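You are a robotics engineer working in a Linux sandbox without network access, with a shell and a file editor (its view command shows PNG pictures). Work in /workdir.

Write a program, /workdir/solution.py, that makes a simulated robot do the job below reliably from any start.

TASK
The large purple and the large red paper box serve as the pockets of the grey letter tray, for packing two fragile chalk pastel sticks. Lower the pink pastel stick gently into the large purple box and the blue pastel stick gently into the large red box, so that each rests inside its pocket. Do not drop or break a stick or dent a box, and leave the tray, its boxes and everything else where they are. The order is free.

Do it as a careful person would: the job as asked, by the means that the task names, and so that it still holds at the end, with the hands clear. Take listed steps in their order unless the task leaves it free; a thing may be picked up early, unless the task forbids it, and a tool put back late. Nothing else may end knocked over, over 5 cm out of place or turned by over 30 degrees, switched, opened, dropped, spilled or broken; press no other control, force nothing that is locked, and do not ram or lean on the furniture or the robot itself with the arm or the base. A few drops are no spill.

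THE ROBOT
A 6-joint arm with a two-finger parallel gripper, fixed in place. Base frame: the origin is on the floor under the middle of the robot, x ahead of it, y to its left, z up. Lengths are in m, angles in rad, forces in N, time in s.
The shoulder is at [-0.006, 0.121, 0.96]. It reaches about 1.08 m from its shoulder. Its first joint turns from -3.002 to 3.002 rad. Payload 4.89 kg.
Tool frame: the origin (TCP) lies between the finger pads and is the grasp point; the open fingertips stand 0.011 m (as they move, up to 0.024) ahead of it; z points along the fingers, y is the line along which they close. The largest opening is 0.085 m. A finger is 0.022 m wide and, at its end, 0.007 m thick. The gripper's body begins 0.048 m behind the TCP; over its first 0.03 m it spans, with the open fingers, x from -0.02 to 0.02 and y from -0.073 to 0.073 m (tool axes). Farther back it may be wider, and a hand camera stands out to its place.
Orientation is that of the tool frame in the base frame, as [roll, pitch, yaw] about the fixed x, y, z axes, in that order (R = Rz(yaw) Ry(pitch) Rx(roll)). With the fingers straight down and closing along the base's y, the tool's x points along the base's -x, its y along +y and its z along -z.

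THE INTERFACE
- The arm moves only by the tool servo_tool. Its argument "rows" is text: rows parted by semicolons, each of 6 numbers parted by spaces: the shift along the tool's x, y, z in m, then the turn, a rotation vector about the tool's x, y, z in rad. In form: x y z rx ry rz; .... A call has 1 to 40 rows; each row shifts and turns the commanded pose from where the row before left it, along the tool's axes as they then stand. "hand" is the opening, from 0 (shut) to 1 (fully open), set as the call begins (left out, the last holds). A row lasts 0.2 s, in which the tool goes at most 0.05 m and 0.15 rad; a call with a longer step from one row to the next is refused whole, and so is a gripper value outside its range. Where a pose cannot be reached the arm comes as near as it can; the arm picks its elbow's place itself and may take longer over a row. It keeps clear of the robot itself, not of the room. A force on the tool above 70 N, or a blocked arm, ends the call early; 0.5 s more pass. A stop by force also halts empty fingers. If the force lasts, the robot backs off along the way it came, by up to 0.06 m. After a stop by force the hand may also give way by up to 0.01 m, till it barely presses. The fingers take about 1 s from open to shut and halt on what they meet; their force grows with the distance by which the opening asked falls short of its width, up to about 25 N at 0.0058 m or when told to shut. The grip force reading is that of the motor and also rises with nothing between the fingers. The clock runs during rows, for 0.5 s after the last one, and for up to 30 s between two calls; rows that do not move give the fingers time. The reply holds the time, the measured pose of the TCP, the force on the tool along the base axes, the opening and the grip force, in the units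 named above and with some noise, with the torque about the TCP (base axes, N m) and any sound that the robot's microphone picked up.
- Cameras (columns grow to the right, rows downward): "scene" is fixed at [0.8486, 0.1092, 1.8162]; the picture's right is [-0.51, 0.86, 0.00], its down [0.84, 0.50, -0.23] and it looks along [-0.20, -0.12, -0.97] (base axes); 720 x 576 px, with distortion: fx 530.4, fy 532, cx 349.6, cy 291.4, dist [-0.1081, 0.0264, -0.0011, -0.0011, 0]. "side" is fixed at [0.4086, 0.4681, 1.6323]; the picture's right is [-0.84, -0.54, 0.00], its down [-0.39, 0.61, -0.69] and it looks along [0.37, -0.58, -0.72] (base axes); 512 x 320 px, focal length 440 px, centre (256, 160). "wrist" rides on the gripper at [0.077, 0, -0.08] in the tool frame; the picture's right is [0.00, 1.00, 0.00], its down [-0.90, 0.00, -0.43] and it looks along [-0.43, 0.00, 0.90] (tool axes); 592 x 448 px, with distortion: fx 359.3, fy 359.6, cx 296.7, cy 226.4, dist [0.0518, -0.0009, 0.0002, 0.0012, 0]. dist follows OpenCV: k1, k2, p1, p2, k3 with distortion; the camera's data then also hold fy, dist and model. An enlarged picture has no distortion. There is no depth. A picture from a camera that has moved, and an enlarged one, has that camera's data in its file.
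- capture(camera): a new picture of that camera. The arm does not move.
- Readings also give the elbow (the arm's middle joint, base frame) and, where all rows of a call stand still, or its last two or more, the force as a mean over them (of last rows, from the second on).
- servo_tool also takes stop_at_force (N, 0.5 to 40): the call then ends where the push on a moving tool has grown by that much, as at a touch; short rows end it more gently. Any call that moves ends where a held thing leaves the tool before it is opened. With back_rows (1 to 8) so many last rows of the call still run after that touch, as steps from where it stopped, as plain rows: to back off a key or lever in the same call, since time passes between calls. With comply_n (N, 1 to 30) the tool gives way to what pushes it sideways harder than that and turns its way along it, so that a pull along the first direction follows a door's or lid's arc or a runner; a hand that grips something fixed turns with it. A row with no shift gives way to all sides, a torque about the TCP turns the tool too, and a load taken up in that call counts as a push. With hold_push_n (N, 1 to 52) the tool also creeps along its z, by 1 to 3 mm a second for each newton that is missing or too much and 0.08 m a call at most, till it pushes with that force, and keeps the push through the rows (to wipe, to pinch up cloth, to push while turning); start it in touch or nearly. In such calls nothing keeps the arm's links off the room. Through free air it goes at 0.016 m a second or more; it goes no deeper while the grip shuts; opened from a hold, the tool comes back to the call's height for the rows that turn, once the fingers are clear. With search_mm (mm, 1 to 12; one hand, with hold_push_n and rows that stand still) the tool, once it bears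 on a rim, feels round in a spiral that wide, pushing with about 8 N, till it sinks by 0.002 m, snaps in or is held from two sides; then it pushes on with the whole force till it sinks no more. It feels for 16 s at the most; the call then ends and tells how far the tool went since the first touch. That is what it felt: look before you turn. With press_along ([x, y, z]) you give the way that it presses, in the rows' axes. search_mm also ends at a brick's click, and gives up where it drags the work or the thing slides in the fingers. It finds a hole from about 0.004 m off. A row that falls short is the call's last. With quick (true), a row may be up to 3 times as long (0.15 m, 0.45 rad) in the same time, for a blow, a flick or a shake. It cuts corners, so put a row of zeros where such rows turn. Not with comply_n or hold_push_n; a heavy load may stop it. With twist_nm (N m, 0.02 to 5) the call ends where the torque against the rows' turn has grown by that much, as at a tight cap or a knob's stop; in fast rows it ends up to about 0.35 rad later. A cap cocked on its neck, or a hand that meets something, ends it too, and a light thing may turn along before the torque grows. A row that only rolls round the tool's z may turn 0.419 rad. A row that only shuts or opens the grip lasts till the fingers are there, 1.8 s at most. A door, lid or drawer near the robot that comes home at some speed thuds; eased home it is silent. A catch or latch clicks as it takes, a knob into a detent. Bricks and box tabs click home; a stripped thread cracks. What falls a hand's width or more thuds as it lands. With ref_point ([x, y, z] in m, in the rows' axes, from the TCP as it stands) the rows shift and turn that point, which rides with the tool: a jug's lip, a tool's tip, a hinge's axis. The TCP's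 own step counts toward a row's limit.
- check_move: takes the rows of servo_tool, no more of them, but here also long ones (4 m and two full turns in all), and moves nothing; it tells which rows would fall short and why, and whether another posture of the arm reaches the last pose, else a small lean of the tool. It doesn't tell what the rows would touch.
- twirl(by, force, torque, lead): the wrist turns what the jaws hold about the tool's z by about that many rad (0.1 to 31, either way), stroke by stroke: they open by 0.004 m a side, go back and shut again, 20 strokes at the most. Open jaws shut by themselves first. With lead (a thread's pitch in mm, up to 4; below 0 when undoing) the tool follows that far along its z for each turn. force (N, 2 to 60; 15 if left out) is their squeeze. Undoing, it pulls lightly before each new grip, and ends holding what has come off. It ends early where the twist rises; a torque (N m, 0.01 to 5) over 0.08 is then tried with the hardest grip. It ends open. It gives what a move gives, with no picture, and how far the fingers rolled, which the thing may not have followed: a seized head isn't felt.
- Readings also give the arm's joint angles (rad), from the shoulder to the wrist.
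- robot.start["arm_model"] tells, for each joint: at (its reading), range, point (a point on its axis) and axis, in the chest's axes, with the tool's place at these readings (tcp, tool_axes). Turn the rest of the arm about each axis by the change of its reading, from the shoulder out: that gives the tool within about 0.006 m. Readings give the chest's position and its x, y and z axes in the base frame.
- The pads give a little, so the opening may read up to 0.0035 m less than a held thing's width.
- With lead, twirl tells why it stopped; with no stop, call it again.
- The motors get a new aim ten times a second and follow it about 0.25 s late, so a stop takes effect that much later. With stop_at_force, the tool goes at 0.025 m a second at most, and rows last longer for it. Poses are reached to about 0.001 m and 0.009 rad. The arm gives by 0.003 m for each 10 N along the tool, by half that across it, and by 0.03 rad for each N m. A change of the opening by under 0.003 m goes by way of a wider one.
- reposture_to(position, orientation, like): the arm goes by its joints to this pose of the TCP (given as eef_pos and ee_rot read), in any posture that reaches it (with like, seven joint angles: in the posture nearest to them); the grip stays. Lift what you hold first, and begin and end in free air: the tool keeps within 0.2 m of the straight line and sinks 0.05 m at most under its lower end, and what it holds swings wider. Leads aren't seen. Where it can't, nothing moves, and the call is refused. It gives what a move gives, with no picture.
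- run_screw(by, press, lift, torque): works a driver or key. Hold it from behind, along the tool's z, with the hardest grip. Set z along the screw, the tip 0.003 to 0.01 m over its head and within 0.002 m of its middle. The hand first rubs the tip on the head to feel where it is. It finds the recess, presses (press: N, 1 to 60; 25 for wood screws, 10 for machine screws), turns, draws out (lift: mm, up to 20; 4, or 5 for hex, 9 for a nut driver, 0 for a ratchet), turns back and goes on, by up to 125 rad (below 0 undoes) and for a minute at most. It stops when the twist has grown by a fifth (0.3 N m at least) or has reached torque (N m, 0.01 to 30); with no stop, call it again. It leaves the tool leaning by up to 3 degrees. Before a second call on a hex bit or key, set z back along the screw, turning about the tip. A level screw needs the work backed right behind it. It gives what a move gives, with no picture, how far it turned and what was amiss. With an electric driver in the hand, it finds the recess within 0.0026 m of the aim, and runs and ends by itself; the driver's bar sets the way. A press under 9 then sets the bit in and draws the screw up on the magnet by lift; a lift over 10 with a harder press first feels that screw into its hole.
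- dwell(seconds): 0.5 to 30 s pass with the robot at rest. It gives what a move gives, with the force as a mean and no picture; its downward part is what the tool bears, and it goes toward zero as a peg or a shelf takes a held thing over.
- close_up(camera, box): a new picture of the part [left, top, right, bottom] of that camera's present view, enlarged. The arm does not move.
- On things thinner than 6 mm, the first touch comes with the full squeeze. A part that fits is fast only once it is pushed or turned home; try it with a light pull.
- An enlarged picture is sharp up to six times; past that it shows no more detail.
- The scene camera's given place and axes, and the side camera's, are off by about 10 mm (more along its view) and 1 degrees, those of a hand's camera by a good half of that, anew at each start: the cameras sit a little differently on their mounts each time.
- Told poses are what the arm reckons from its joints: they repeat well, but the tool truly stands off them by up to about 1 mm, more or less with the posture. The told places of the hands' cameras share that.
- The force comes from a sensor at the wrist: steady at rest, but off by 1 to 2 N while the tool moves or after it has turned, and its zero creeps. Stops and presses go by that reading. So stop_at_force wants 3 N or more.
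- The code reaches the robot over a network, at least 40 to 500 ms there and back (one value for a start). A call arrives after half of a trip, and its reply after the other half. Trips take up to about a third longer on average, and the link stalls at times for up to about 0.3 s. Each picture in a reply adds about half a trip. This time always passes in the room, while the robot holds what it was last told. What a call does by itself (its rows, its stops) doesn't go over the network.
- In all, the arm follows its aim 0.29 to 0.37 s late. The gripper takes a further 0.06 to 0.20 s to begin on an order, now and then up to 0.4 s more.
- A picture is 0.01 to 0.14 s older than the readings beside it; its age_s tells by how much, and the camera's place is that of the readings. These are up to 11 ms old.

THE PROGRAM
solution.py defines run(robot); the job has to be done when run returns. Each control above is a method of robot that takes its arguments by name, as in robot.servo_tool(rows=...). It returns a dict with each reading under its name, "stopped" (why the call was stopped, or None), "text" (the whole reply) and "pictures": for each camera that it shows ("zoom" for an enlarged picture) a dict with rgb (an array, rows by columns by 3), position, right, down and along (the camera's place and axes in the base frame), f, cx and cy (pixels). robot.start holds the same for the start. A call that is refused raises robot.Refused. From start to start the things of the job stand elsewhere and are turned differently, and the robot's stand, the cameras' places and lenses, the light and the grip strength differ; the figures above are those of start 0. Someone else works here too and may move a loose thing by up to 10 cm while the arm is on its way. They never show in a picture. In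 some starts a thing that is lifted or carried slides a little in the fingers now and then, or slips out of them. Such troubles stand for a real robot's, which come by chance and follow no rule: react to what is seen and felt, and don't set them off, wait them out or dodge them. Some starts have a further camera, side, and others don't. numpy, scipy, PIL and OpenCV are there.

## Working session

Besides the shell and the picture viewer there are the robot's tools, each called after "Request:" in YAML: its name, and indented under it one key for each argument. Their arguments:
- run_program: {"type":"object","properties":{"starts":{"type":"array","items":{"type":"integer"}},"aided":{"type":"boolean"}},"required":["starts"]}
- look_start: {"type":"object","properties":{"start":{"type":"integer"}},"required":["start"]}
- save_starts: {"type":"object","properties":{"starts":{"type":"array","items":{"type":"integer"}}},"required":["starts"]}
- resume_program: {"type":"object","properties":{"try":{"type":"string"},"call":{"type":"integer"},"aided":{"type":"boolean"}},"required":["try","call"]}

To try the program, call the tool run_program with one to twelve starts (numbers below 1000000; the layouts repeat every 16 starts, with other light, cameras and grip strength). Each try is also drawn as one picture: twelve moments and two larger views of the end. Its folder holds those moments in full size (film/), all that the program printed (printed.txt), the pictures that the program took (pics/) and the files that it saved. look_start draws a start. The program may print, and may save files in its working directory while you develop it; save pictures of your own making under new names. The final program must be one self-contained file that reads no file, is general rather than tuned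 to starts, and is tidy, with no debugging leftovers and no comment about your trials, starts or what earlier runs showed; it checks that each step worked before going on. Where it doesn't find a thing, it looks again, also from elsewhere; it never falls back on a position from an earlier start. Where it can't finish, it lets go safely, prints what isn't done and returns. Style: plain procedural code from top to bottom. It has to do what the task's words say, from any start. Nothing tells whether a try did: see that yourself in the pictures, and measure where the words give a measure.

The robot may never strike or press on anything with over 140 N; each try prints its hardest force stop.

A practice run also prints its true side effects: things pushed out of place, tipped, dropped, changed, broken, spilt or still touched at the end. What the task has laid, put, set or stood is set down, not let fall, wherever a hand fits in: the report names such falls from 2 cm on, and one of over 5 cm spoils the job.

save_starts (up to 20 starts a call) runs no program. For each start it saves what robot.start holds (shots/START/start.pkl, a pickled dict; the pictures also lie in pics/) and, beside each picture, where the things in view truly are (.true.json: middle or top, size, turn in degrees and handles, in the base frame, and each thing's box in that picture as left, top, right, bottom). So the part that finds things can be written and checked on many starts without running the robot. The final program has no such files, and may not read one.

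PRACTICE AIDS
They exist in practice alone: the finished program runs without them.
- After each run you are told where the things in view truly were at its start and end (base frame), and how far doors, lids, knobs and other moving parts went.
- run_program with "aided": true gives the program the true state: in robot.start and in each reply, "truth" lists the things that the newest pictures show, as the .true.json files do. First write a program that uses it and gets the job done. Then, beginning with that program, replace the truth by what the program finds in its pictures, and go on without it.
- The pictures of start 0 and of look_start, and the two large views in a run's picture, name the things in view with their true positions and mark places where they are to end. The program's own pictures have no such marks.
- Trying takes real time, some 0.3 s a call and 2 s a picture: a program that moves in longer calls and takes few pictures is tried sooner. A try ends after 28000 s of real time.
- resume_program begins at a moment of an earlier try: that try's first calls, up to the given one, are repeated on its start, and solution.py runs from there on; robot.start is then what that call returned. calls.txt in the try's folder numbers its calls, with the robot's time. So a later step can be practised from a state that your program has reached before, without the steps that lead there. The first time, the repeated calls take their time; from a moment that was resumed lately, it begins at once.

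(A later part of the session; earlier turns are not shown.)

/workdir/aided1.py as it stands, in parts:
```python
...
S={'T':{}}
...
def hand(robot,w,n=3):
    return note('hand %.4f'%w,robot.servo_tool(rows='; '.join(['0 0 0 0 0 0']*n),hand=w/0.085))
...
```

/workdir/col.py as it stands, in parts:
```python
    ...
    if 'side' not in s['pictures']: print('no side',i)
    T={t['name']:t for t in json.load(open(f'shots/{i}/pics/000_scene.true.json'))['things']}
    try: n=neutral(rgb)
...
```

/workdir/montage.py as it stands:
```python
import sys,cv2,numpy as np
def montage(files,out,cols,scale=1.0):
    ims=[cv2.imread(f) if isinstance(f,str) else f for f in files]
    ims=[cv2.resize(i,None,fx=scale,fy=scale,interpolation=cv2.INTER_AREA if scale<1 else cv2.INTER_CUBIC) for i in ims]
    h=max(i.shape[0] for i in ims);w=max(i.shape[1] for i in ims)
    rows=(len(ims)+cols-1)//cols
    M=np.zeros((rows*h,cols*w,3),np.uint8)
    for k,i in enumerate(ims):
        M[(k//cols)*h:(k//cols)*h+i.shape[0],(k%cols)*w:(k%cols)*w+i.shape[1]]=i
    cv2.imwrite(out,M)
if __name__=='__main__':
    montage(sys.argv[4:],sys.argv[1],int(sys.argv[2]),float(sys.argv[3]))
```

```bash
cd /workdir; mkdir -p src; cat > src/1_head.py <<'E'
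"""Lower two chalk pastel sticks into the paper boxes of a letter tray.

A fixed camera finds the things roughly. The wrist camera, calibrated on the
boxes and on the finger pads, finds them exactly: each thing is a block of
known size whose outline is fitted to its patch of colour. A pose is a pair
(position, rotation matrix) in the base frame; a block is (pose, size).
"""
import itertools

import cv2
import numpy as np
from scipy.ndimage import map_coordinates
from scipy.optimize import least_squares
from scipy.spatial.transform import Rotation

# The things. The far pocket comes first, so no stick is carried over another.
POCKET = {"blue": "red", "pink": "purple"}
STICK = {"blue": np.array([0.052, 0.01, 0.01]), "pink": np.array([0.06, 0.01, 0.01])}
STICK_HALF = 0.005
BOX = np.array([0.0745, 0.0745, 0.036])
CARD = 0.001
TRAY = np.array([0.345, 0.255, 0.065])
TRAY_FLOOR, TRAY_WALL, TRAY_LIP, TRAY_POST = 0.004, 0.005, 0.018, 0.032

# Colours as (log red/green, log blue/green) from the tray's grey, and their spread.
COLOUR = {"pink": (0.21, 0.095, 0.115), "blue": (-0.235, 0.155, 0.125),
          "purple": (0.28, 0.65, 0.36), "red": (1.3, -0.05, 0.62)}

# The hand.
FULL_OPEN = 0.085
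PAD = np.array([0.022, 0.007, 0.0375])
APPROACH_OPEN, NARROW_OPEN = 0.023, 0.017
GRIP_OPEN = 0.0078  # about 2 mm under a stick's width: a full squeeze crushes chalk
TIP_GAP = 0.002  # how far the fingertips stay above what a stick lies on
MAX_TWIST = 2.7

UP = np.array([0.0, 0.0, 1.0])
DOWN = np.diag([-1.0, 1.0, -1.0])
CORNERS = np.array(list(itertools.product((-0.5, 0.5), repeat=3)))


# ---------------------------------------------------------------- geometry

def turn(vector):
    return Rotation.from_rotvec(vector).as_matrix()


def wrap(angle, period=2 * np.pi):
    return (angle + period / 2) % period - period / 2


def bearing(vector):
    return np.arctan2(vector[1], vector[0])


def compose(a, b):
    return a[0] + a[1] @ b[0], a[1] @ b[1]


def invert(pose):
    return -pose[1].T @ pose[0], pose[1].T


def shifted(pose, shift):
    return pose[0] + shift, pose[1]


def lying(x, y, z, yaw, tilt=0.0):
    return np.array([x, y, z]), turn([0, 0, yaw]) @ turn([0, tilt, 0])


def corners(block):
    (position, rotation), size = block
    return position + (CORNERS * size) @ rotation.T


def part(pose, middle, size):
    """A block given along the axes of a pose."""
    return shifted(pose, pose[1] @ np.array(middle, float)), np.array(size, float)


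def tip_ahead(opening):
    """How far the fingertips, which swing on a link, stand ahead of the TCP."""
    return np.sqrt(0.0575 ** 2 - (opening / 2 - 0.0057) ** 2) - 0.0328


def finger_blocks(tool, opening):
    """The two pads, then their backs and the links above them."""
    tip, blocks = tip_ahead(opening), []
    for width, inner, outer, low, high in ((PAD[0], 0, PAD[1], 0, PAD[2]),
                                           (0.016, 0.004, 0.016, 0.005, 0.04),
                                           (0.028, 0, 0.033, 0.039, 0.056),
                                           (0.04, 0, 0.045, 0.056, 0.072)):
        for side in (-1, 1):
            middle = [0, side * (opening + inner + outer) / 2, tip - (low + high) / 2]
            blocks.append(part(tool, middle, [width, outer - inner, high - low]))
    return blocks


E
cat > src/2_see.py <<'E'
# ---------------------------------------------------------------- pictures

def make_view(picture, grey=(0.0, 0.0)):
    rgb = np.asarray(picture["rgb"], np.float32)
    log = np.log(cv2.GaussianBlur(rgb, (0, 0), 0.8) + 8)
    axes = np.column_stack([picture["right"], picture["down"], picture["along"]])
    return {"rgb": rgb,
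            "hue": log[..., ::2] - log[..., 1:2] - np.float32(grey),
            "lens": np.array([[picture["f"], 0, picture["cx"] - 0.5],
                              [0, picture.get("fy", picture["f"]), picture["cy"] - 0.5],
                              [0, 0, 1]]),
            "dist": np.array(picture.get("dist", np.zeros(5)), float),
            "pose": (np.array(picture["position"], float), Rotation.from_matrix(axes).as_matrix()),
            "hidden": np.zeros(rgb.shape[:2], bool)}


def straighten(view, pixels):
    """Pixels as points of the ideal picture plane at distance 1."""
    if not len(pixels):
        return np.zeros((0, 2))
    pixels = np.asarray(pixels, float).reshape(-1, 1, 2)
    return cv2.undistortPoints(pixels, view["lens"], view["dist"])[:, 0]


def on_level(view, points, z):
    """Where the rays through points of the ideal picture plane reach height z."""
    position, rotation = view["pose"]
    rays = np.column_stack([points, np.ones(len(points))]) @ rotation.T
    return position + rays * (z - position[2]) / np.minimum(rays[:, 2:], -1e-3)


def outline(camera, block):
    """A block's convex outline on the ideal picture plane."""
    local = (corners(block) - camera[0]) @ camera[1]
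    points = local[:, :2] / np.maximum(local[:, 2:], 0.01)
    return points[cv2.convexHull(np.float32(points), returnPoints=False)[:, 0]]


def off_outline(camera, block, points):
    """How far points of the ideal picture plane lie outside a block's outline."""
    polygon = outline(camera, block)
    sides = np.roll(polygon, -1, axis=0) - polygon
    normals = sides[:, ::-1] * [1, -1] / (np.linalg.norm(sides, axis=1)[:, None] + 1e-12)
    return (points @ normals.T - (polygon * normals).sum(1)).max(1)


def silhouette(view, blocks):
    mask = np.zeros(view["hidden"].shape, np.uint8)
    for block in blocks:
        polygon = np.clip(outline(view["pose"], block), -2, 2)
        rays = np.column_stack([polygon, np.ones(len(polygon))])
        pixels = cv2.projectPoints(rays, np.zeros(3), np.zeros(3), view["lens"], view["dist"])[0]
        cv2.fillPoly(mask, [np.int32(np.round(pixels * 16))], 1, shift=4)
    return mask > 0


def grown(mask, by):
    return cv2.dilate(np.uint8(mask), np.ones((2 * by + 1, 2 * by + 1), np.uint8)) > 0


def patches(view, colour):
    """The connected patches of a colour as masks, largest first."""
    a, b, spread = COLOUR[colour]
    mask = np.hypot(view["hue"][..., 0] - a, view["hue"][..., 1] - b) < spread
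    mask = cv2.morphologyEx(np.uint8(mask), cv2.MORPH_OPEN,
                            cv2.getStructuringElement(cv2.MORPH_CROSS, (3, 3)))
    _, labels, stats, _ = cv2.connectedComponentsWithStats(mask)
    order = 1 + np.argsort(-stats[1:, cv2.CC_STAT_AREA])[:25]
    return [labels == i for i in order if stats[i, cv2.CC_STAT_AREA] >= 25]


def patch_points(view, patch):
    return straighten(view, np.argwhere(patch)[:, ::-1])


def hue_around(view, patch):
    return np.median(view["hue"][grown(patch, 12) & ~grown(patch, 4)], axis=0)


def rim(view, patch, facing=None):
    """A patch's free edge, to a fraction of a pixel, on the ideal picture plane."""
    chains = cv2.findContours(np.uint8(patch), cv2.RETR_EXTERNAL, cv2.CHAIN_APPROX_NONE)[0]
    pixels = np.concatenate(chains)[:, 0]
    u, v = pixels.T
    down, right = np.gradient(cv2.GaussianBlur(np.float32(patch), (0, 0), 1.5))
    normals = -np.column_stack([right[v, u], down[v, u]])
    normals /= np.linalg.norm(normals, axis=1)[:, None] + 1e-9
    rows, columns = patch.shape
    keep = ~view["hidden"][v, u] & (u > 3) & (v > 3) & (u < columns - 4) & (v < rows - 4)
    if facing is not None:
        keep &= normals @ facing > 0
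    pixels, normals = pixels[keep], normals[keep]
    steps = np.arange(-1.75, 3.3, 0.5)
    across = pixels[:, None] + normals[:, None] * steps[:, None]
    profile = np.stack([map_coordinates(view["rgb"][..., c], [across[..., 1], across[..., 0]],
                                        order=1) for c in range(3)], axis=-1)
    weight = (np.diff(profile, axis=1) ** 2).sum(-1) ** 2 + 1e-6
    offset = weight @ (steps[1:] - 0.25) / weight.sum(1)
    return straighten(view, pixels + normals * offset[:, None])


def fit(misses, guess, spread):
    """The values near the guess that make the misses (in pixels) smallest."""
    guess, spread = np.array(guess, float), np.array(spread, float)

    def residuals(x, soft):
        miss = misses(guess + x * spread)
        return np.concatenate([0.4 * miss / (1 + (miss / soft) ** 2) ** 0.35, x])

    x = np.zeros(len(guess))
    for soft in (8.0, 1.0):
        x = least_squares(residuals, x, args=(soft,), method="lm", max_nfev=40 * len(x)).x
    return guess + x * spread


def likeness(view, patch, block):
    """The overlap, 0 to 1, of a patch with what would be seen of a block."""
    drawn, free = silhouette(view, [block]), ~view["hidden"]
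    return (drawn & patch & free).sum() / max(((drawn | patch) & free).sum(), 30)


# ---------------------------------------------------------------- finding things

def box_block(x, y, yaw, foot):
    return lying(x, y, foot + BOX[2] / 2, yaw), BOX


def rough_place(view, patch, z):
    """Middle, direction, length and width of a patch laid on height z."""
    points = on_level(view, patch_points(view, patch), z)[:, :2]
    (x, y), (length, width), angle = cv2.minAreaRect(np.float32(points))
    if length < width:
        length, width, angle = width, length, angle + 90
    return x, y, np.radians(angle), length, width


def fit_box(view, patch, foot, foot_spread):
    edge, focal = rim(view, patch), view["lens"][0, 0]
    x, y, yaw, _, _ = rough_place(view, patch, foot + BOX[2] / 2)
    values = fit(lambda v: focal * off_outline(view["pose"], box_block(*v), edge),
                 [x, y, yaw, foot], [0.1, 0.1, 1.0, foot_spread])
    return box_block(*values)


def find_pockets(picture):
    """The red and the purple box that stand side by side on grey, and that grey."""
    raw = make_view(picture)
    for red in patches(raw, "red")[:5]:
        grey = hue_around(raw, red)
        if np.linalg.norm(grey) > 0.35 or red.sum() < 250:
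            continue
        view = make_view(picture, grey)
        ray = view["pose"][1] @ np.append(patch_points(view, red).mean(0), 1)
        depth = 1.12 * BOX[0] * view["lens"][0, 0] / np.sqrt(red.sum())
        red_box = fit_box(view, red, view["pose"][0][2] + depth * ray[2] - BOX[2] / 2, 0.2)
        if likeness(view, red, red_box) < 0.8:
            continue
        for purple in patches(view, "purple")[:5]:
            if np.linalg.norm(hue_around(view, purple)) > 0.07:
                continue
            purple_box = fit_box(view, purple, red_box[0][0][2] - BOX[2] / 2, 0.01)
            apart = np.linalg.norm(purple_box[0][0] - red_box[0][0])
            if likeness(view, purple, purple_box) > 0.8 and apart < TRAY[0] - BOX[0]:
                return {"red": red_box[0], "purple": purple_box[0]}, grey
    return None, None


def patch_of(view, colour, block, margin):
    """All of a colour that shows where a block is expected, or None."""
    region = grown(silhouette(view, [block]), margin)
    found = [p for p in patches(view, colour) if (p & region).sum() > 0.5 * p.sum()]
    return np.any(found, axis=0) if found else None


def find_box(view, colour, before):
    """A box's pose in a wrist view, or None."""
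    foot = before[0][2] - BOX[2] / 2
    for patch in [patch_of(view, colour, (before, BOX), 15)] + patches(view, colour)[:2]:
        if patch is not None and len(rim(view, patch)) > 150:
            block = fit_box(view, patch, foot, 1e-4)
            if likeness(view, patch, block) > 0.75:
                return block[0]
    return None


def find_stick(view, colour, floor_at):
    """The pose of a stick that lies about, or None. floor_at gives the height under a point."""
    size, camera, focal = STICK[colour], view["pose"], view["lens"][0, 0]
    best, best_score = None, 0.0
    for patch in patches(view, colour):
        z = floor_at(camera[0]) + STICK_HALF
        z = floor_at(rough_place(view, patch, z)) + STICK_HALF
        x, y, yaw, length, width = rough_place(view, patch, z)
        edge = rim(view, patch)
        if not (0.6 < length / size[0] < 1.7 and 0.004 < width < 0.026 and len(edge) > 20):
            continue

        def misses(values):
            return focal * off_outline(camera, (lying(*values), size), edge)

        values = fit(misses, [x, y, z, yaw, 0], [0.02, 0.02, 1e-5, 0.5, 1e-4])
        pixel = np.linalg.norm(values[:3] - camera[0]) / focal
        if pixel < 0.001:
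            raised = fit(misses, values, [0.02, 0.02, 0.01, 0.5, 0.2])
            if (raised[2] > z + 0.003
                    and np.abs(misses(raised)).mean() < 0.6 * np.abs(misses(values)).mean() - 0.1):
                values = raised
        tint = np.linalg.norm(np.median(view["hue"][patch], axis=0) - COLOUR[colour][:2])
        score = likeness(view, patch, (lying(*values), size))
        if score > 0.75 - 140 * pixel and tint < 0.075 and score - 3 * tint > best_score:
            best, best_score = lying(*values), score - 3 * tint
    return best


def find_held_stick(view, colour, expected):
    """The pose in the tool frame of a stick between the pads, or None."""
    size, focal = STICK[colour], view["lens"][0, 0]
    camera = compose(invert(view["tool"]), view["pose"])
    reach = part(view["tool"], [0, 0, expected[0][2]], [1.6 * size[0], size[1], 0.025])
    patch = patch_of(view, colour, reach, 6)
    if patch is None:
        return None
    edge = rim(view, patch)

    def held(values):
        x, y, z, pitch = values
        return expected[0] + [x, y, z], turn([0, pitch, 0]) @ expected[1]

    pose = held(fit(lambda v: focal * off_outline(camera, (held(v), size), edge),
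                    np.zeros(4), [0.005, 0.0005, 0.002, 0.06]))
    return pose if likeness(view, patch, (compose(view["tool"], pose), size)) > 0.7 else None


def pad_edges(views, opening):
    """The ends and inner edges of the two open pads, which are dark in every view."""
    view = dict(views[0], rgb=np.max([v["rgb"] for v in views], axis=0))
    view["hidden"] = np.zeros_like(view["hidden"])
    light = cv2.GaussianBlur(view["rgb"].max(-1), (0, 0), 0.8)
    edges = []
    for pad, inward in zip(finger_blocks(view["tool"], opening), (1, -1)):
        region = grown(silhouette(view, [pad]), 60)
        dark, bright = np.percentile(light[region], [10, 70])
        mask = cv2.morphologyEx(np.uint8(light < 0.5 * (dark + bright)), cv2.MORPH_OPEN,
                                np.ones((3, 3), np.uint8))
        labels = cv2.connectedComponents(mask)[1]
        finger = labels == np.bincount(labels[region & (mask > 0)]).argmax()
        edge = rim(view, finger, facing=[inward, -0.4])
        edges.append(edge[edge[:, 1] < edge[:, 1].min(initial=1.0) + 0.25])
    return edges


def calibrate(views, opening):
    """The wrist camera's true pose on the hand and the boxes' poses, or None twice."""
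    mount = compose(invert(views[0]["tool"]), views[0]["pose"])
    focal, boxes = views[0]["lens"][0, 0], views[0]["boxes"]
    pads = list(zip(finger_blocks((np.zeros(3), np.eye(3)), opening), pad_edges(views, opening)))
    sights = []
    for view in views:
        for colour, pose in view["boxes"].items():
            sights.append((view["tool"], colour,
                           rim(view, patch_of(view, colour, (pose, BOX), 5))[::3]))

    def unpack(v):
        return ((mount[0] + v[:3], turn(v[3:6]) @ mount[1]),
                {"red": box_block(*v[6:9], v[12]), "purple": box_block(*v[9:12], v[12])})

    def groups(values):
        camera, blocks = unpack(values)
        return ([focal * off_outline(camera, pad, edge) for pad, edge in pads]
                + [focal * off_outline(compose(tool, camera), blocks[colour], edge)
                   for tool, colour, edge in sights])

    guess = [0] * 6
    for colour in ("red", "purple"):
        guess += [*boxes[colour][0][:2], bearing(boxes[colour][1][:, 0])]
    values = fit(lambda v: np.concatenate(groups(v)), guess + [boxes["red"][0][2] - BOX[2] / 2],
                 [0.006] * 3 + [0.012] * 3 + [0.03, 0.03, 0.3] * 2 + [0.03])
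    if any(len(miss) < 20 or np.median(np.abs(miss)) > 1.5 for miss in groups(values)):
        return None, None
    camera, blocks = unpack(values)
    return camera, {colour: block[0] for colour, block in blocks.items()}


E
cat src/1_head.py src/2_see.py > lib.py
cat > t_scene.py <<'E'
import pickle,json,time,sys,glob
from lib import *
np.set_printoptions(precision=1,suppress=True,linewidth=200)
for cam in sys.argv[1:]:
  E=[];t0=time.time()
  for i in sorted(int(d[6:]) for d in glob.glob('shots/*')):
    s=pickle.load(open(f'shots/{i}/start.pkl','rb'))
    if cam not in s['pictures']: continue
    pic=s['pictures'][cam]
    T={t['name'].split()[0]:t for t in json.load(open(f'shots/{i%16}/pics/000_scene.true.json'))['things'][:4]}
    b,g=find_pockets(pic)
    if b is None: print(cam,i,'no boxes');continue
    v=make_view(pic,g)
    sh=np.mean([np.array(T[c]['centre'])-b[c][0] for c in b],0)
    v['pose']=shifted(v['pose'],sh)
    e=list(sh*1e3)
    for c in STICK:
        p=find_stick(v,c,lambda p:0.75)
        if p is None: print(cam,i,c,'none');e+=[0,0];continue
        d=np.linalg.norm(p[0]-T[c]['centre'])*1e3;a=np.degrees(wrap(bearing(p[1][:,0])-np.radians(T[c]['yaw']),np.pi))
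        if d>30: print(cam,i,c,'wrong',p[0]*1e3,d)
        e+=[d,a]
    E.append(e)
  print(cam,time.time()-t0);print(np.percentile(E,[0,5,50,95,100],axis=0))
E
python3 t_scene.py scene side
```

```text
scene 2 blue wrong [-111.8  296.1  755. ] 1218.203273191797
scene 8 blue none
scene 36 blue none
scene 40 blue none
scene 46 blue none
scene 51 blue none
scene 57 blue none
scene 58 blue none
scene 73 blue none
scene 78 blue none
scene 12.186134576797485
[[ -28.4  -31.5  -20.     0.   -24.6    3.    -3.6]
 [ -22.2  -25.    -5.3    0.    -2.1    3.6   -1.2]
 [  -0.6   -2.3   18.1    6.4    0.     7.6   -0.2]
 [  20.2   16.7   34.2   11.5    1.6   12.     0.9]
 [  29.2   27.6   51.7 1218.2    2.2   16.5    1.4]]
side 0 blue none
side 1 blue none
side 2 no boxes
side 3 blue none
side 6 blue none
side 6 pink none
side 7 blue none
side 8 blue none
side 9 blue none
side 9 pink none
side 10 blue none
side 10 pink none
side 11 blue none
side 12 blue none
side 14 blue none
side 14 pink wrong [ 647.  1038.8  755. ] 454.63201106612246
side 15 blue none
side 17 blue none
side 19 blue none
side 20 blue none
side 21 blue none
side 22 blue none
side 24 blue none
side 25 blue none
side 26 blue none
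side 27 blue none
side 29 blue none
side 30 blue none
side 31 blue none
side 32 blue none
side 33 blue none
side 34 blue none
side 34 pink none
side 35 blue none
side 36 blue none
side 38 blue none
side 39 blue none
side 43 blue none
side 44 blue none
side 46 blue none
side 47 blue none
side 48 blue none
side 48 pink none
side 49 blue none
side 53 blue none
side 54 blue none
side 58 blue none
side 59 blue none
side 62 blue none
side 64 blue none
side 65 blue none
side 66 blue none
side 66 pink none
side 67 blue none
side 67 pink none
side 68 blue none
side 68 pink none
side 69 blue none
side 70 blue none
side 71 blue none
side 71 pink none
side 72 blue none
side 78 blue none
side 79 blue none
side 5.570960283279419
[[-31.1 -54.3  -4.6   0.  -15.9   0.  -32.6]
 [-17.4 -28.7   2.8   0.   -1.    0.   -2.9]
 [  0.5  -5.   14.1   0.    0.    7.6   0. ]
 [ 19.9  10.7  35.6  12.1   1.2  16.    2. ]
 [ 29.5  26.1  38.4  15.5   4.3 454.6  11.6]]
```

```bash
cd /workdir; cat > t_wrist.py <<'E'
import pickle,json,time,sys,glob
from lib import *
import lib
from montage import montage
np.set_printoptions(precision=1,suppress=True,linewidth=200)
def meas(r): return np.array(r['eef_pos']),Rotation.from_euler('xyz',r['ee_rot']).as_matrix()
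ims=[];R={}
for d in sorted(glob.glob('runs/003_start*')):
    L=pickle.load(open(d+'/log.pkl','rb'));C=[];T={}
    for t,r in L:
        if 'eef_pos' in r: now=r
        T=dict(T,**{x['name'].split()[0]:x for x in r['truth']})
        if t.startswith('cap') or t=='start': C.append((t,r['pictures']['wrist'],now,T))
    M=np.array([compose(invert(meas(n)),make_view(p)['pose'])[0] for t,p,n,T in C])*1e3
    V=[]
    for t,p,n,T in C[1:3]+C[:1]:
        b,g=find_pockets(p) if t!='start' else ({},g)
        if b is None: print('nobox');continue
        v=make_view(p,g);v['tool']=meas(n);v['boxes']=b
        v['hidden']=grown(silhouette(v,finger_blocks(v['tool'],.085)),35);V.append(v)
    t0=time.time();mount,boxes=calibrate(V,C[1][2]['grip_width'])
    if mount is None: print(d,'FAIL');continue
    print(d[-7:],'%.1f'%(time.time()-t0),M.std(0),mount[0]*1e3,[(boxes[c][0]-T[c]['centre'])*1e3 for c in boxes])
    im=np.max([v['rgb'] for v in V],0).astype(np.uint8)[...,::-1];im=cv2.resize(im,None,fx=3,fy=3,interpolation=cv2.INTER_CUBIC)
    def px(P): return (cv2.projectPoints(np.c_[P,np.ones(len(P))],np.zeros(3),np.zeros(3),v['lens'],v['dist'])[0][:,0]+.5)*3-.5
    for b in finger_blocks((np.zeros(3),np.eye(3)),C[1][2]['grip_width']): cv2.polylines(im,[np.int32(px(outline(mount,b)).round())],True,(0,255,0))
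    for e in pad_edges(V,.085):
        for q in px(e): cv2.circle(im,tuple(np.int32(q.round())),1,(0,0,255))
    ims.append(np.hstack([im[820:,150:650],im[820:,1150:1650]]))
    floor=boxes['red'][0][2]-.018-.004
    col='pink'
    for t,p,n,T in C[4:]:
        v=make_view(p,g);v['tool']=meas(n);v['pose']=compose(v['tool'],mount)
        v['hidden']=grown(silhouette(v,finger_blocks(v['tool'],n['grip_width'])),4)
        tc=np.array(T[col]['centre'])
        if t in('cap over','cap near','cap done'):
            s=find_stick(v,col,lambda p:floor+(0.005 if t=='cap done' else 0))
            if s is None: print('  none',t,col,np.linalg.norm(tc[:2]-v['tool'][0][:2]))
            else: R.setdefault(t,[]).append(np.r_[(s[0]-tc)*1e3,np.degrees([wrap(bearing(s[1][:,0])-np.radians(T[col]['yaw']),np.pi),s[1][2,0]])])
        else:
            tr=compose(invert(v['tool']),lying(*tc,np.radians(T[col]['yaw'])))
            ex=(np.array([0,0,0.02]),turn([0,np.arctan(-tr[1][2,0]/tr[1][0,0]),0]))
            s=find_held_stick(v,col,ex)
            if s is None: print('  none',t,col)
            else:
                R.setdefault(t,[]).append(np.r_[(s[0]-tr[0])*1e3,np.degrees(s[1][2,0]-ex[1][2,0])])
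                v['hidden']|=grown(silhouette(v,[(compose(v['tool'],s),STICK[col])]),4)
        if t in('cap box','cap done'):
            b=find_box(v,POCKET[col],boxes[POCKET[col]])
            if b is None: print('  nobox',t,col)
            else: R.setdefault(t+' B',[]).append((b[0]-T[POCKET[col]]['centre'])*1e3)
        if t=='cap done': col='blue'
for k,v in R.items(): print(k,len(v),np.mean(v,0),np.std(v,0),np.abs(v).max(0))
montage(ims[:4],'view/a.png',2,0.8)
E
python3 t_wrist.py | sed 's/array//g'
```

```text
runs/003_start1 FAIL
runs/003_start10 FAIL
runs/003_start11 FAIL
start13 0.2 [1.  0.5 0.2] [ 81.2   1.4 -71.4] [([ 0.6,  1.6, -2.2]), ([ 0.9,  0.2, -2.2])]
  none cap done blue 0.0007211102550927493
runs/003_start15 FAIL
runs/003_start2 FAIL
runs/003_start3 FAIL
runs/003_start4 FAIL
_start5 0.1 [0.5 0.3 0.2] [ 74.3  -3.2 -73.4] [([-0.4,  1. , -2.9]), ([-0.3, -0.7, -2.9])]
_start6 0.2 [0.5 1.2 0.2] [ 83.9   9.9 -76.5] [([-0.9,  1.1, -2.3]), ([ 0.6,  0.1, -2.3])]
_start7 0.2 [0.8 1.  0.2] [ 72.    4.4 -77.6] [([ 0. ,  0.8, -2.2]), ([ 0.2, -0.6, -2.2])]
_start8 0.1 [0.7 0.5 0.1] [ 75.1   0.2 -76.7] [([-1.4,  0.7, -3.3]), ([ 0.2, -0.3, -3.3])]
  none cap done blue 0.00036055512754639
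cap over 11 [ 0.5 -0.  -2.5  0.2  0. ] [0.5 0.4 0.4 0.3 0. ] [1.6 1.  3.3 0.7 0. ]
cap near 11 [ 0.7 -0.4 -2.5  0.2 -0. ] [0.6 0.7 0.4 0.3 0. ] [1.7 1.2 3.3 0.5 0. ]
cap held 10 [-0.7  0.1  1.  -1.3] [0.4 0.4 0.6 0.2] [1.2 0.6 1.8 1.7]
cap box 10 [-0.8 -0.1  1.5 -1.2] [0.6 0.4 0.6 0.5] [1.7 1.  2.6 2.3]
cap box B 10 [ 0.3 -0.2 -2.5] [0.4 0.5 0.4] [0.9 1.1 3.3]
cap done 8 [ 0.7 -1.  -2.5  0.1  0. ] [1.5 1.9 0.4 0.1 0. ] [2.9 3.5 3.3 0.3 0. ]
cap done B 10 [ 0.3  0.1 -2.5] [0.3 0.6 0.4] [0.8 1.4 3.3]
```

View /workdir/view/a.png

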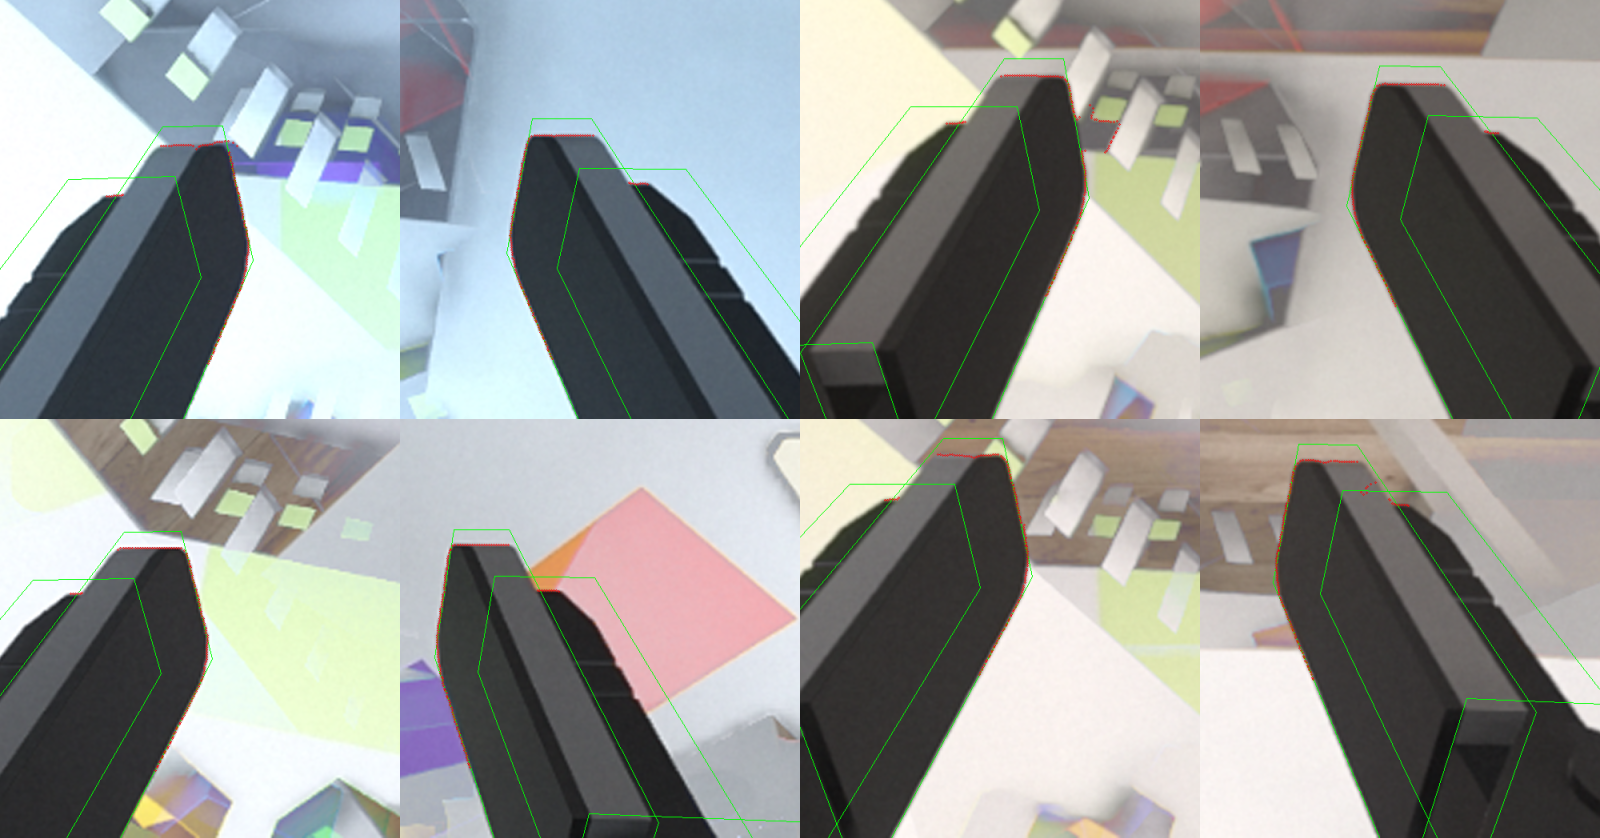

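```bash
cd /workdir; python3 - <<'E'
s=open('src/2_see.py').read()
a=s.index('def pad_edges');b=s.index('def calibrate')
s=s[:a]+'''def pad_edges(views):
    """The inner edges of the two wide open pads, which are black in every view."""
    view = dict(views[0], rgb=np.max([v["rgb"] for v in views], axis=0))
    view["hidden"] = np.zeros_like(view["hidden"])
    light = cv2.GaussianBlur(view["rgb"].mean(-1), (0, 0), 1.0)
    edges = []
    for pad, inward in zip(finger_blocks(view["tool"], FULL_OPEN), (1, -1)):
        region = grown(silhouette(view, [pad]), 50)
        black = light < 1.35 * np.percentile(light[region], 15) + 10
        labels = cv2.connectedComponents(np.uint8(grown(~grown(~black, 2), 2)))[1]
        fingers = np.isin(labels, 1 + np.flatnonzero(np.bincount(labels[region])[1:] > 1500))
        inner_side = np.maximum.accumulate((fingers & region)[:, ::-inward], axis=1)[:, ::-inward]
        edge = rim(view, inner_side, facing=[inward, 0])
        below_top = edge[:, 1] - edge[:, 1].min(initial=1.0)
        edges.append(edge[(np.abs(below_top - 0.05) < 0.035) | (np.abs(below_top - 0.22) < 0.06)])
    return edges


'''+s[b:]
s=s.replace("keep &= normals @ facing > 0","keep &= normals @ facing > 0.7")
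s=s.replace("pixels = np.concatenate(chains)[:, 0]","pixels = np.concatenate([np.zeros((0, 1, 2), int), *chains])[:, 0]")
s=s.replace("def calibrate(views, opening)","def calibrate(views)").replace("finger_blocks((np.zeros(3), np.eye(3)), opening), pad_edges(views, opening)","finger_blocks((np.zeros(3), np.eye(3)), FULL_OPEN), pad_edges(views)")
open('src/2_see.py','w').write(s)
E
cat src/1_head.py src/2_see.py > lib.py
cat > t_pad.py <<'E'
import pickle,json,time,sys,glob
from lib import *
np.set_printoptions(precision=2,suppress=True,linewidth=200)
def meas(r): return np.array(r['eef_pos']),Rotation.from_euler('xyz',r['ee_rot']).as_matrix()
A=[]
for d in sorted(glob.glob('runs/003_start*')):
    L=pickle.load(open(d+'/log.pkl','rb'));C=[];T={}
    for t,r in L:
        if 'eef_pos' in r: now=r
        T=dict(T,**{x['name'].split()[0]:x for x in r['truth']})
        if t.startswith('cap') or t=='start': C.append((t,r['pictures']['wrist'],now,T))
    V=[];S=[]
    for t,p,n,T in C[1:3]+C[:1]+C[3:4]:
        b,g1=find_pockets(p) if t!='start' else ({},g)
        if b is None: print('nobox');continue
        g=g1
        v=make_view(p,g);v['tool']=meas(n);v['boxes']=b
        v['hidden']=grown(silhouette(v,finger_blocks(v['tool'],n['grip_width'])),35);V.append(v)
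        for c in b: S.append((v['tool'],c,rim(v,patch_of(v,c,(b[c],BOX),5))[::3]))
    E=pad_edges(V[:3]);m0=compose(invert(V[0]['tool']),V[0]['pose'])
    def G(v):
        cam=(m0[0]+v[:3],turn(v[3:6])@m0[1]);sz=BOX+v[[12,12,13]]
        B={'red':(lying(v[6],v[7],.754+sz[2]/2,v[8]),sz),'purple':(lying(v[9],v[10],.754+sz[2]/2,v[11]),sz)}
        pads=[(shifted(p,[v[14],s*v[15],v[16]]),z) for (p,z),s in zip(finger_blocks((np.zeros(3),np.eye(3)),.085),(-1,1))]
        return [359*off_outline(cam,p,e) for p,e in zip(pads,E)]+[359*off_outline(compose(t,cam),B[c],e) for t,c,e in S]
    g0=[0]*6+sum([[*T[c]['centre'][:2],np.radians(T[c]['yaw'])] for c in('red','purple')],[])+[0]*5
    v=fit(lambda v:np.concatenate(G(v)),g0,[.01]*3+[.02]*3+[.03,.03,.3]*2+[.003,.003,.003,1e-6,.003])
    print(d[-7:],C[1][2]['grip_width'],v[:6]*1e3,v[12:]*1e3,np.array([np.median(abs(m)) for m in G(v)]),[len(e) for e in E]);A.append(v)
print(np.mean(A,0)*1e3,np.std(A,0)*1e3)
E
python3 t_pad.py
cat > t_dbg.py <<'E'
import pickle,json
from lib import *
from montage import montage
ims=[]
for i in (2,8,36,40,46,51,57,58,73,78):
    s=pickle.load(open(f'shots/{i}/start.pkl','rb'));pic=s['pictures']['scene']
    T={t['name'].split()[0]:t for t in json.load(open(f'shots/{i}/pics/000_scene.true.json'))['things'][:4]}
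    b,g=find_pockets(pic);v=make_view(pic,g);l,t,r,bt=T['blue']['box']
    for p in patches(v,'blue'):
        if p[t:bt,l:r].any():
            rp=rough_place(v,p,.755);print(i,p.sum(),np.round(rp[3:],4),np.median(v['hue'][p],0),likeness(v,p,(lying(*rp[:2],.755,rp[2]),STICK['blue'])))
E
python3 t_dbg.py
```

```text
_start1 0.0851 [  9.01 -11.86 -19.99 -42.31  -8.28  71.28] [  3.85  -0.2  -11.85  -0.    -2.57] [1.25 0.52 0.48 1.56 0.3  0.6  0.89 1.01] [69, 70]
start10 0.085 [-1.28  2.75 -0.56  2.71  0.04 -7.42] [-0.44 -1.1   0.55  0.    0.16] [0.08 0.06 0.17 0.23 0.24 0.46 0.22 0.21] [70, 70]
start11 0.0853 [-5.85  0.7   8.81 -5.15  0.51 -7.13] [-0.29 -0.86  1.27  0.   -0.51] [0.11 0.11 0.14 0.23 0.2  0.65 0.26 0.24] [71, 71]
start13 0.0852 [ 3.84  2.72  8.52 -7.78 -0.07  9.24] [ 0.04 -0.95  0.66  0.   -0.85] [0.08 0.07 0.18 0.18 0.28 0.41 0.3  0.22] [71, 72]
start15 0.0851 [ 7.04  1.84  1.68  7.33 17.13 -7.69] [-0.69 -0.9   0.46  0.    0.04] [0.08 0.06 0.14 0.2  0.19 0.37 0.25 0.25] [72, 70]
_start2 0.0852 [-0.19 -1.73 -0.66 -5.2   7.23 -3.63] [-0.37 -0.5   0.87  0.   -0.08] [0.12 0.09 0.17 0.22 0.16 0.59 0.24 0.24] [70, 70]
_start3 0.0853 [  7.47 -10.62 -15.29 -37.7    1.46  77.19] [  3.84  -0.16 -12.05  -0.    -1.77] [1.26 0.51 0.73 1.7  0.35 0.59 0.54 0.89] [70, 71]
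_start4 0.0851 [  6.93   4.65 -10.76   5.85  -0.29   2.52] [-0.52 -0.83  0.93 -0.    1.23] [0.1  0.12 0.14 0.18 0.19 0.34 0.21 0.28] [71, 70]
_start5 0.0851 [-1.87 -2.23  7.79  7.41 -5.2  -6.16] [-0.55 -0.96  0.44  0.    0.12] [0.07 0.06 0.17 0.21 0.22 0.41 0.22 0.27] [70, 71]
_start6 0.0853 [ 14.31  14.68  -6.5   43.59  -9.06 -46.27] [  3.73  -1.6  -10.41  -0.    -2.39] [0.39 1.01 1.42 1.45 0.93 0.65 0.34 0.22] [72, 70]
_start7 0.0852 [ -6.34   3.83   2.97   3.76  -7.4  -10.06] [-0.01 -1.3   0.4  -0.   -0.6 ] [0.1  0.08 0.19 0.23 0.22 0.49 0.24 0.33] [70, 71]
_start8 0.0853 [ -2.1    1.63   3.27  -0.31 -18.11  -1.13] [-0.41 -0.53  0.98  0.   -1.15] [0.08 0.09 0.15 0.21 0.25 0.63 0.25 0.23] [70, 71]
[    2.58     0.53    -1.73    -2.32    -1.84     5.9    776.71   233.18 -1447.66   792.4     98.16 -1446.34     0.68    -0.82    -2.31    -0.      -0.7 ] [  6.18   6.65   9.08  21.07   8.5   33.13 214.78 186.75 309.49 178.64 202.41 308.21   1.81   0.4    5.29   0.     1.08]
2 83 [0.0467 0.0091] [-0.16706276  0.10556364] 0.6014492753623188
8 125 [0.0502 0.0081] [-0.17122245  0.11080885] 0.6127450980392157
36 99 [0.05   0.0093] [-0.17390585  0.11006641] 0.6644295302013423
40 125 [0.0487 0.0085] [-0.17363906  0.10777354] 0.6157635467980296
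46 137 [0.0483 0.0087] [-0.16984749  0.11335015] 0.7210526315789474
51 118 [0.0477 0.0079] [-0.1684401   0.11114287] 0.6555555555555556
57 94 [0.049  0.0092] [-0.17275357  0.10798216] 0.6266666666666667
58 97 [0.0468 0.0091] [-0.16760659  0.11958671] 0.6139240506329114
73 96 [0.0478 0.0093] [-0.17674637  0.10774589] 0.6233766233766234
78 140 [0.0474 0.0074] [-0.17464185  0.10990834] 0.5490196078431373
```

```bash
cd /workdir; python3 - <<'E'
s=open('src/2_see.py').read()
a=s.index('def pad_edges');b=s.index('def calibrate')
s=s[:a]+'''def pad_edges(views):
    """The end and the far edge of each wide open pad's black face.

    Each is given as two of its points in the tool frame and its points in the picture.
    """
    view = dict(views[0], rgb=np.max([v["rgb"] for v in views], axis=0))
    view["hidden"] = np.zeros_like(view["hidden"])
    light = cv2.GaussianBlur(view["rgb"].mean(-1), (0, 0), 1.0)
    edges = []
    for pad, side in zip(finger_blocks(view["tool"], FULL_OPEN), (-1, 1)):
        region = grown(silhouette(view, [pad]), 50)
        black = light < 1.35 * np.percentile(light[region], 15) + 10
        labels = cv2.connectedComponents(np.uint8(grown(~grown(~black, 2), 2)))[1]
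        finger = np.isin(labels, 1 + np.flatnonzero(np.bincount(labels[region])[1:] > 1500))
        filled = np.maximum.accumulate((finger & region)[:, ::side], axis=1)[:, ::side]
        points = rim(view, filled, facing=[-side, 0])
        below_top = points[:, 1] - points[:, 1].min(initial=1.0)
        corner = np.array([-PAD_FACE / 2, side * FULL_OPEN / 2, tip_ahead(FULL_OPEN)])
        edges.append(([corner, corner + [0.02, 0, 0]], points[np.abs(below_top - 0.05) < 0.035]))
        edges.append(([corner, corner - [0, 0, 0.02]], points[np.abs(below_top - 0.22) < 0.06]))
    return edges


def off_line(camera, ends, points):
    """How far points of the ideal picture plane lie from a line in space."""
    line = np.cross(*((np.array(ends) - camera[0]) @ camera[1]))
    return (points @ line[:2] + line[2]) / np.linalg.norm(line[:2])


def calibrate(views):
    """The wrist camera's true pose on the hand and the boxes' poses, or None twice."""
    useful = [view for view in views if view["boxes"]]
    if len(useful) < 3:
        return None, None
    mount = compose(invert(useful[0]["tool"]), useful[0]["pose"])
    focal, boxes = useful[0]["lens"][0, 0], useful[0]["boxes"]
    pads = pad_edges(views)
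    sights = [(view["tool"], colour, rim(view, patch_of(view, colour, (pose, BOX), 5))[::3])
              for view in useful for colour, pose in view["boxes"].items()]

    def unpack(v):
        return ((mount[0] + v[:3], turn(v[3:6]) @ mount[1]),
                {"red": box_block(*v[6:9], v[12]), "purple": box_block(*v[9:12], v[12])})

    def groups(values):
        camera, blocks = unpack(values)
        return ([focal * off_line(camera, ends, points) for ends, points in pads]
                + [focal * off_outline(compose(tool, camera), blocks[colour], points)
                   for tool, colour, points in sights])

    guess = [0] * 6
    for colour in ("red", "purple"):
        guess += [*boxes[colour][0][:2], bearing(boxes[colour][1][:, 0])]
    values = fit(lambda v: np.concatenate(groups(v)), guess + [boxes["red"][0][2] - BOX[2] / 2],
                 [0.006] * 3 + [0.012] * 3 + [0.03, 0.03, 0.3] * 2 + [0.03])
    if any(len(miss) < 10 or np.median(np.abs(miss)) > 1.5 for miss in groups(values)):
        return None, None
    camera, blocks = unpack(values)
    return camera, {colour: block[0] for colour, block in blocks.items()}


'''
s=s.replace('''    """All of a colour that shows where a block is expected, or None."""
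    region = grown(silhouette(view, [block]), margin)
    found = [p for p in patches(view, colour) if (p & region).sum() > 0.5 * p.sum()]
    return np.any(found, axis=0) if found else None
''','''    """All of a colour that shows where a block is expected."""
    region = grown(silhouette(view, [block]), margin)
    found = [p for p in patches(view, colour) if (p & region).sum() > 0.5 * p.sum()]
    return np.any([np.zeros_like(region), *found], axis=0)
''')
s=s.replace("if patch is not None and len(rim(view, patch)) > 150:","if len(rim(view, patch)) > 150:")
s=s.replace('''    if patch is None:
        return None
    edge = rim(view, patch)
''','''    edge = rim(view, patch)
    if len(edge) < 30:
        return None
''')
s=s.replace('''tint = np.linalg.norm(np.median(view["hue"][patch], axis=0) - COLOUR[colour][:2])''','''tint = np.percentile(np.linalg.norm(view["hue"][patch] - COLOUR[colour][:2], axis=1), 15)''')
s=s.replace("tint < 0.075","tint < 0.09")
open('src/2_see.py','w').write(s)
s=open('src/1_head.py').read()
s=s.replace("BOX = np.array([0.0745, 0.0745, 0.036])","BOX = np.array([0.074, 0.074, 0.0352])").replace("APPROACH_OPEN,","PAD_FACE = 0.0206  # width of a pad's black facing\nAPPROACH_OPEN,").replace("- 0.0328","- 0.0329")
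open('src/1_head.py','w').write(s)
s=open('t_wrist.py').read()
s=s.replace("C[1:3]+C[:1]:","C[1:4]+C[:1]:").replace("finger_blocks(v['tool'],.085)),35)","finger_blocks(v['tool'],n['grip_width'])),35)").replace("mount,boxes=calibrate(V,C[1][2]['grip_width'])","lib.pad_edges=lambda V:pad_edges(V[:2]+V[3:]);mount,boxes=calibrate(V)")
a=s.index("    im=np.max");b=s.index("    floor=")
s=s[:a]+s[b:]
s=s.replace("montage(ims[:4],'view/a.png',2,0.8)","").replace("M.std(0),","")
open('t_wrist.py','w').write(s)
E
cat src/1_head.py src/2_see.py > lib.py; python3 t_wrist.py | sed 's/array//g'; python3 t_scene.py scene;  python3 t_scene.py side | awk '{print $3,$4}' | sort | uniq -c | sort -rn | head -5
```

```text
_start1 0.2 [ 81.6  -7.7 -87.7] [([ 0.2,  0.4, -0.4]), ([-0.1, -0.1, -0.4])]
  none cap near pink 0.05171392462383801
  none cap done blue 0.0008944271909998422
start10 0.2 [ 76.3   1.6 -81.2] [([ 0.4,  0. , -0.4]), ([-0. , -0.5, -0.4])]
start11 0.2 [ 70.4  -0.6 -71.2] [([-0.3, -0.1, -0.2]), ([-0.3, -0.4, -0.2])]
start13 0.2 [ 82.    1.8 -71. ] [([0.4, 0.7, 0. ]), ([0.5, 0.4, 0. ])]
  none cap done blue 0.0007211102550927493
start15 0.2 [ 83.5   0.2 -79.2] [([-0.5,  0.1, -0.9]), ([-0.7, -0.2, -0.9])]
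  none cap done blue 0.0028425340807103697
_start2 0.2 [ 77.4  -0.4 -81.1] [([0.7, 0.1, 0.4]), ([ 0.6, -0.3,  0.4])]
  none cap done blue 0.0004999999999999782
_start3 0.2 [ 77.8  -4.7 -83.8] [([ 0.2,  0.1, -0. ]), ([-0. , -0.4, -0. ])]
_start4 0.2 [ 83.    3.4 -92. ] [([-0.1,  0.4,  0.9]), ([-0.1,  0.1,  0.9])]
_start5 0.2 [ 75.3  -3.1 -73. ] [([-0.3,  0.2, -0.5]), ([-0.2, -0.4, -0.5])]
_start6 0.2 [ 84.6  10.2 -75.9] [([-0.2,  0.5,  0.1]), ([0.1, 0.1, 0.1])]
_start7 0.2 [ 72.9   4.5 -77.1] [([ 0.2,  0.3, -0.3]), ([ 0.4, -0.2, -0.3])]
_start8 0.2 [ 75.9   0.6 -76.2] [([-0.5, -0.1, -0.9]), ([-0. , -0.3, -0.9])]
  none cap done blue 0.00036055512754639
cap over 27 [ 0.1 -0.  -0.2 -0.1 -0. ] [0.5 0.7 0.4 0.4 0. ] [1.5 1.7 0.9 0.9 0. ]
cap near 26 [-0.2  0.1 -0.2 -0.   0. ] [0.5 0.5 0.5 0.2 0. ] [1.3 1.3 0.9 0.4 0. ]
cap held 24 [-0.2  0.1  0.9 -1.2] [0.4 0.4 0.6 0.3] [0.9 1.1 1.7 2.2]
cap box 24 [-0.2 -0.   1.3 -1. ] [0.6 0.4 0.8 0.6] [1.4 0.9 2.7 2.4]
cap box B 24 [-0.1 -0.1 -0.2] [0.4 0.3 0.5] [0.7 0.8 0.9]
cap done 19 [ 0.9 -0.2 -0.1  0.   0. ] [1.4 1.9 0.5 0.1 0. ] [2.5 3.1 0.9 0.3 0. ]
cap done B 24 [-0.   0.  -0.2] [0.4 0.3 0.5] [0.8 0.8 0.9]
scene 2 blue wrong [-104.5  294.4  755. ] 1211.4186222335372
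scene 9.836005210876465
[[ -27.7  -31.6  -27.7    0.4  -24.6    0.2   -3.8]
 [ -20.9  -23.   -13.4    2.    -2.2    1.5   -1.3]
 [   0.1   -1.9   10.5    5.1   -0.2    5.3   -0.2]
 [  21.3   16.3   26.6    9.1    1.6    9.6    0.9]
 [  27.9   26.6   43.9 1211.4    2.5   14.3    1.4]]
     22 blue none
      6 pink none
      1 pink wrong
      1 no boxes
      1 8.4 27.8
```

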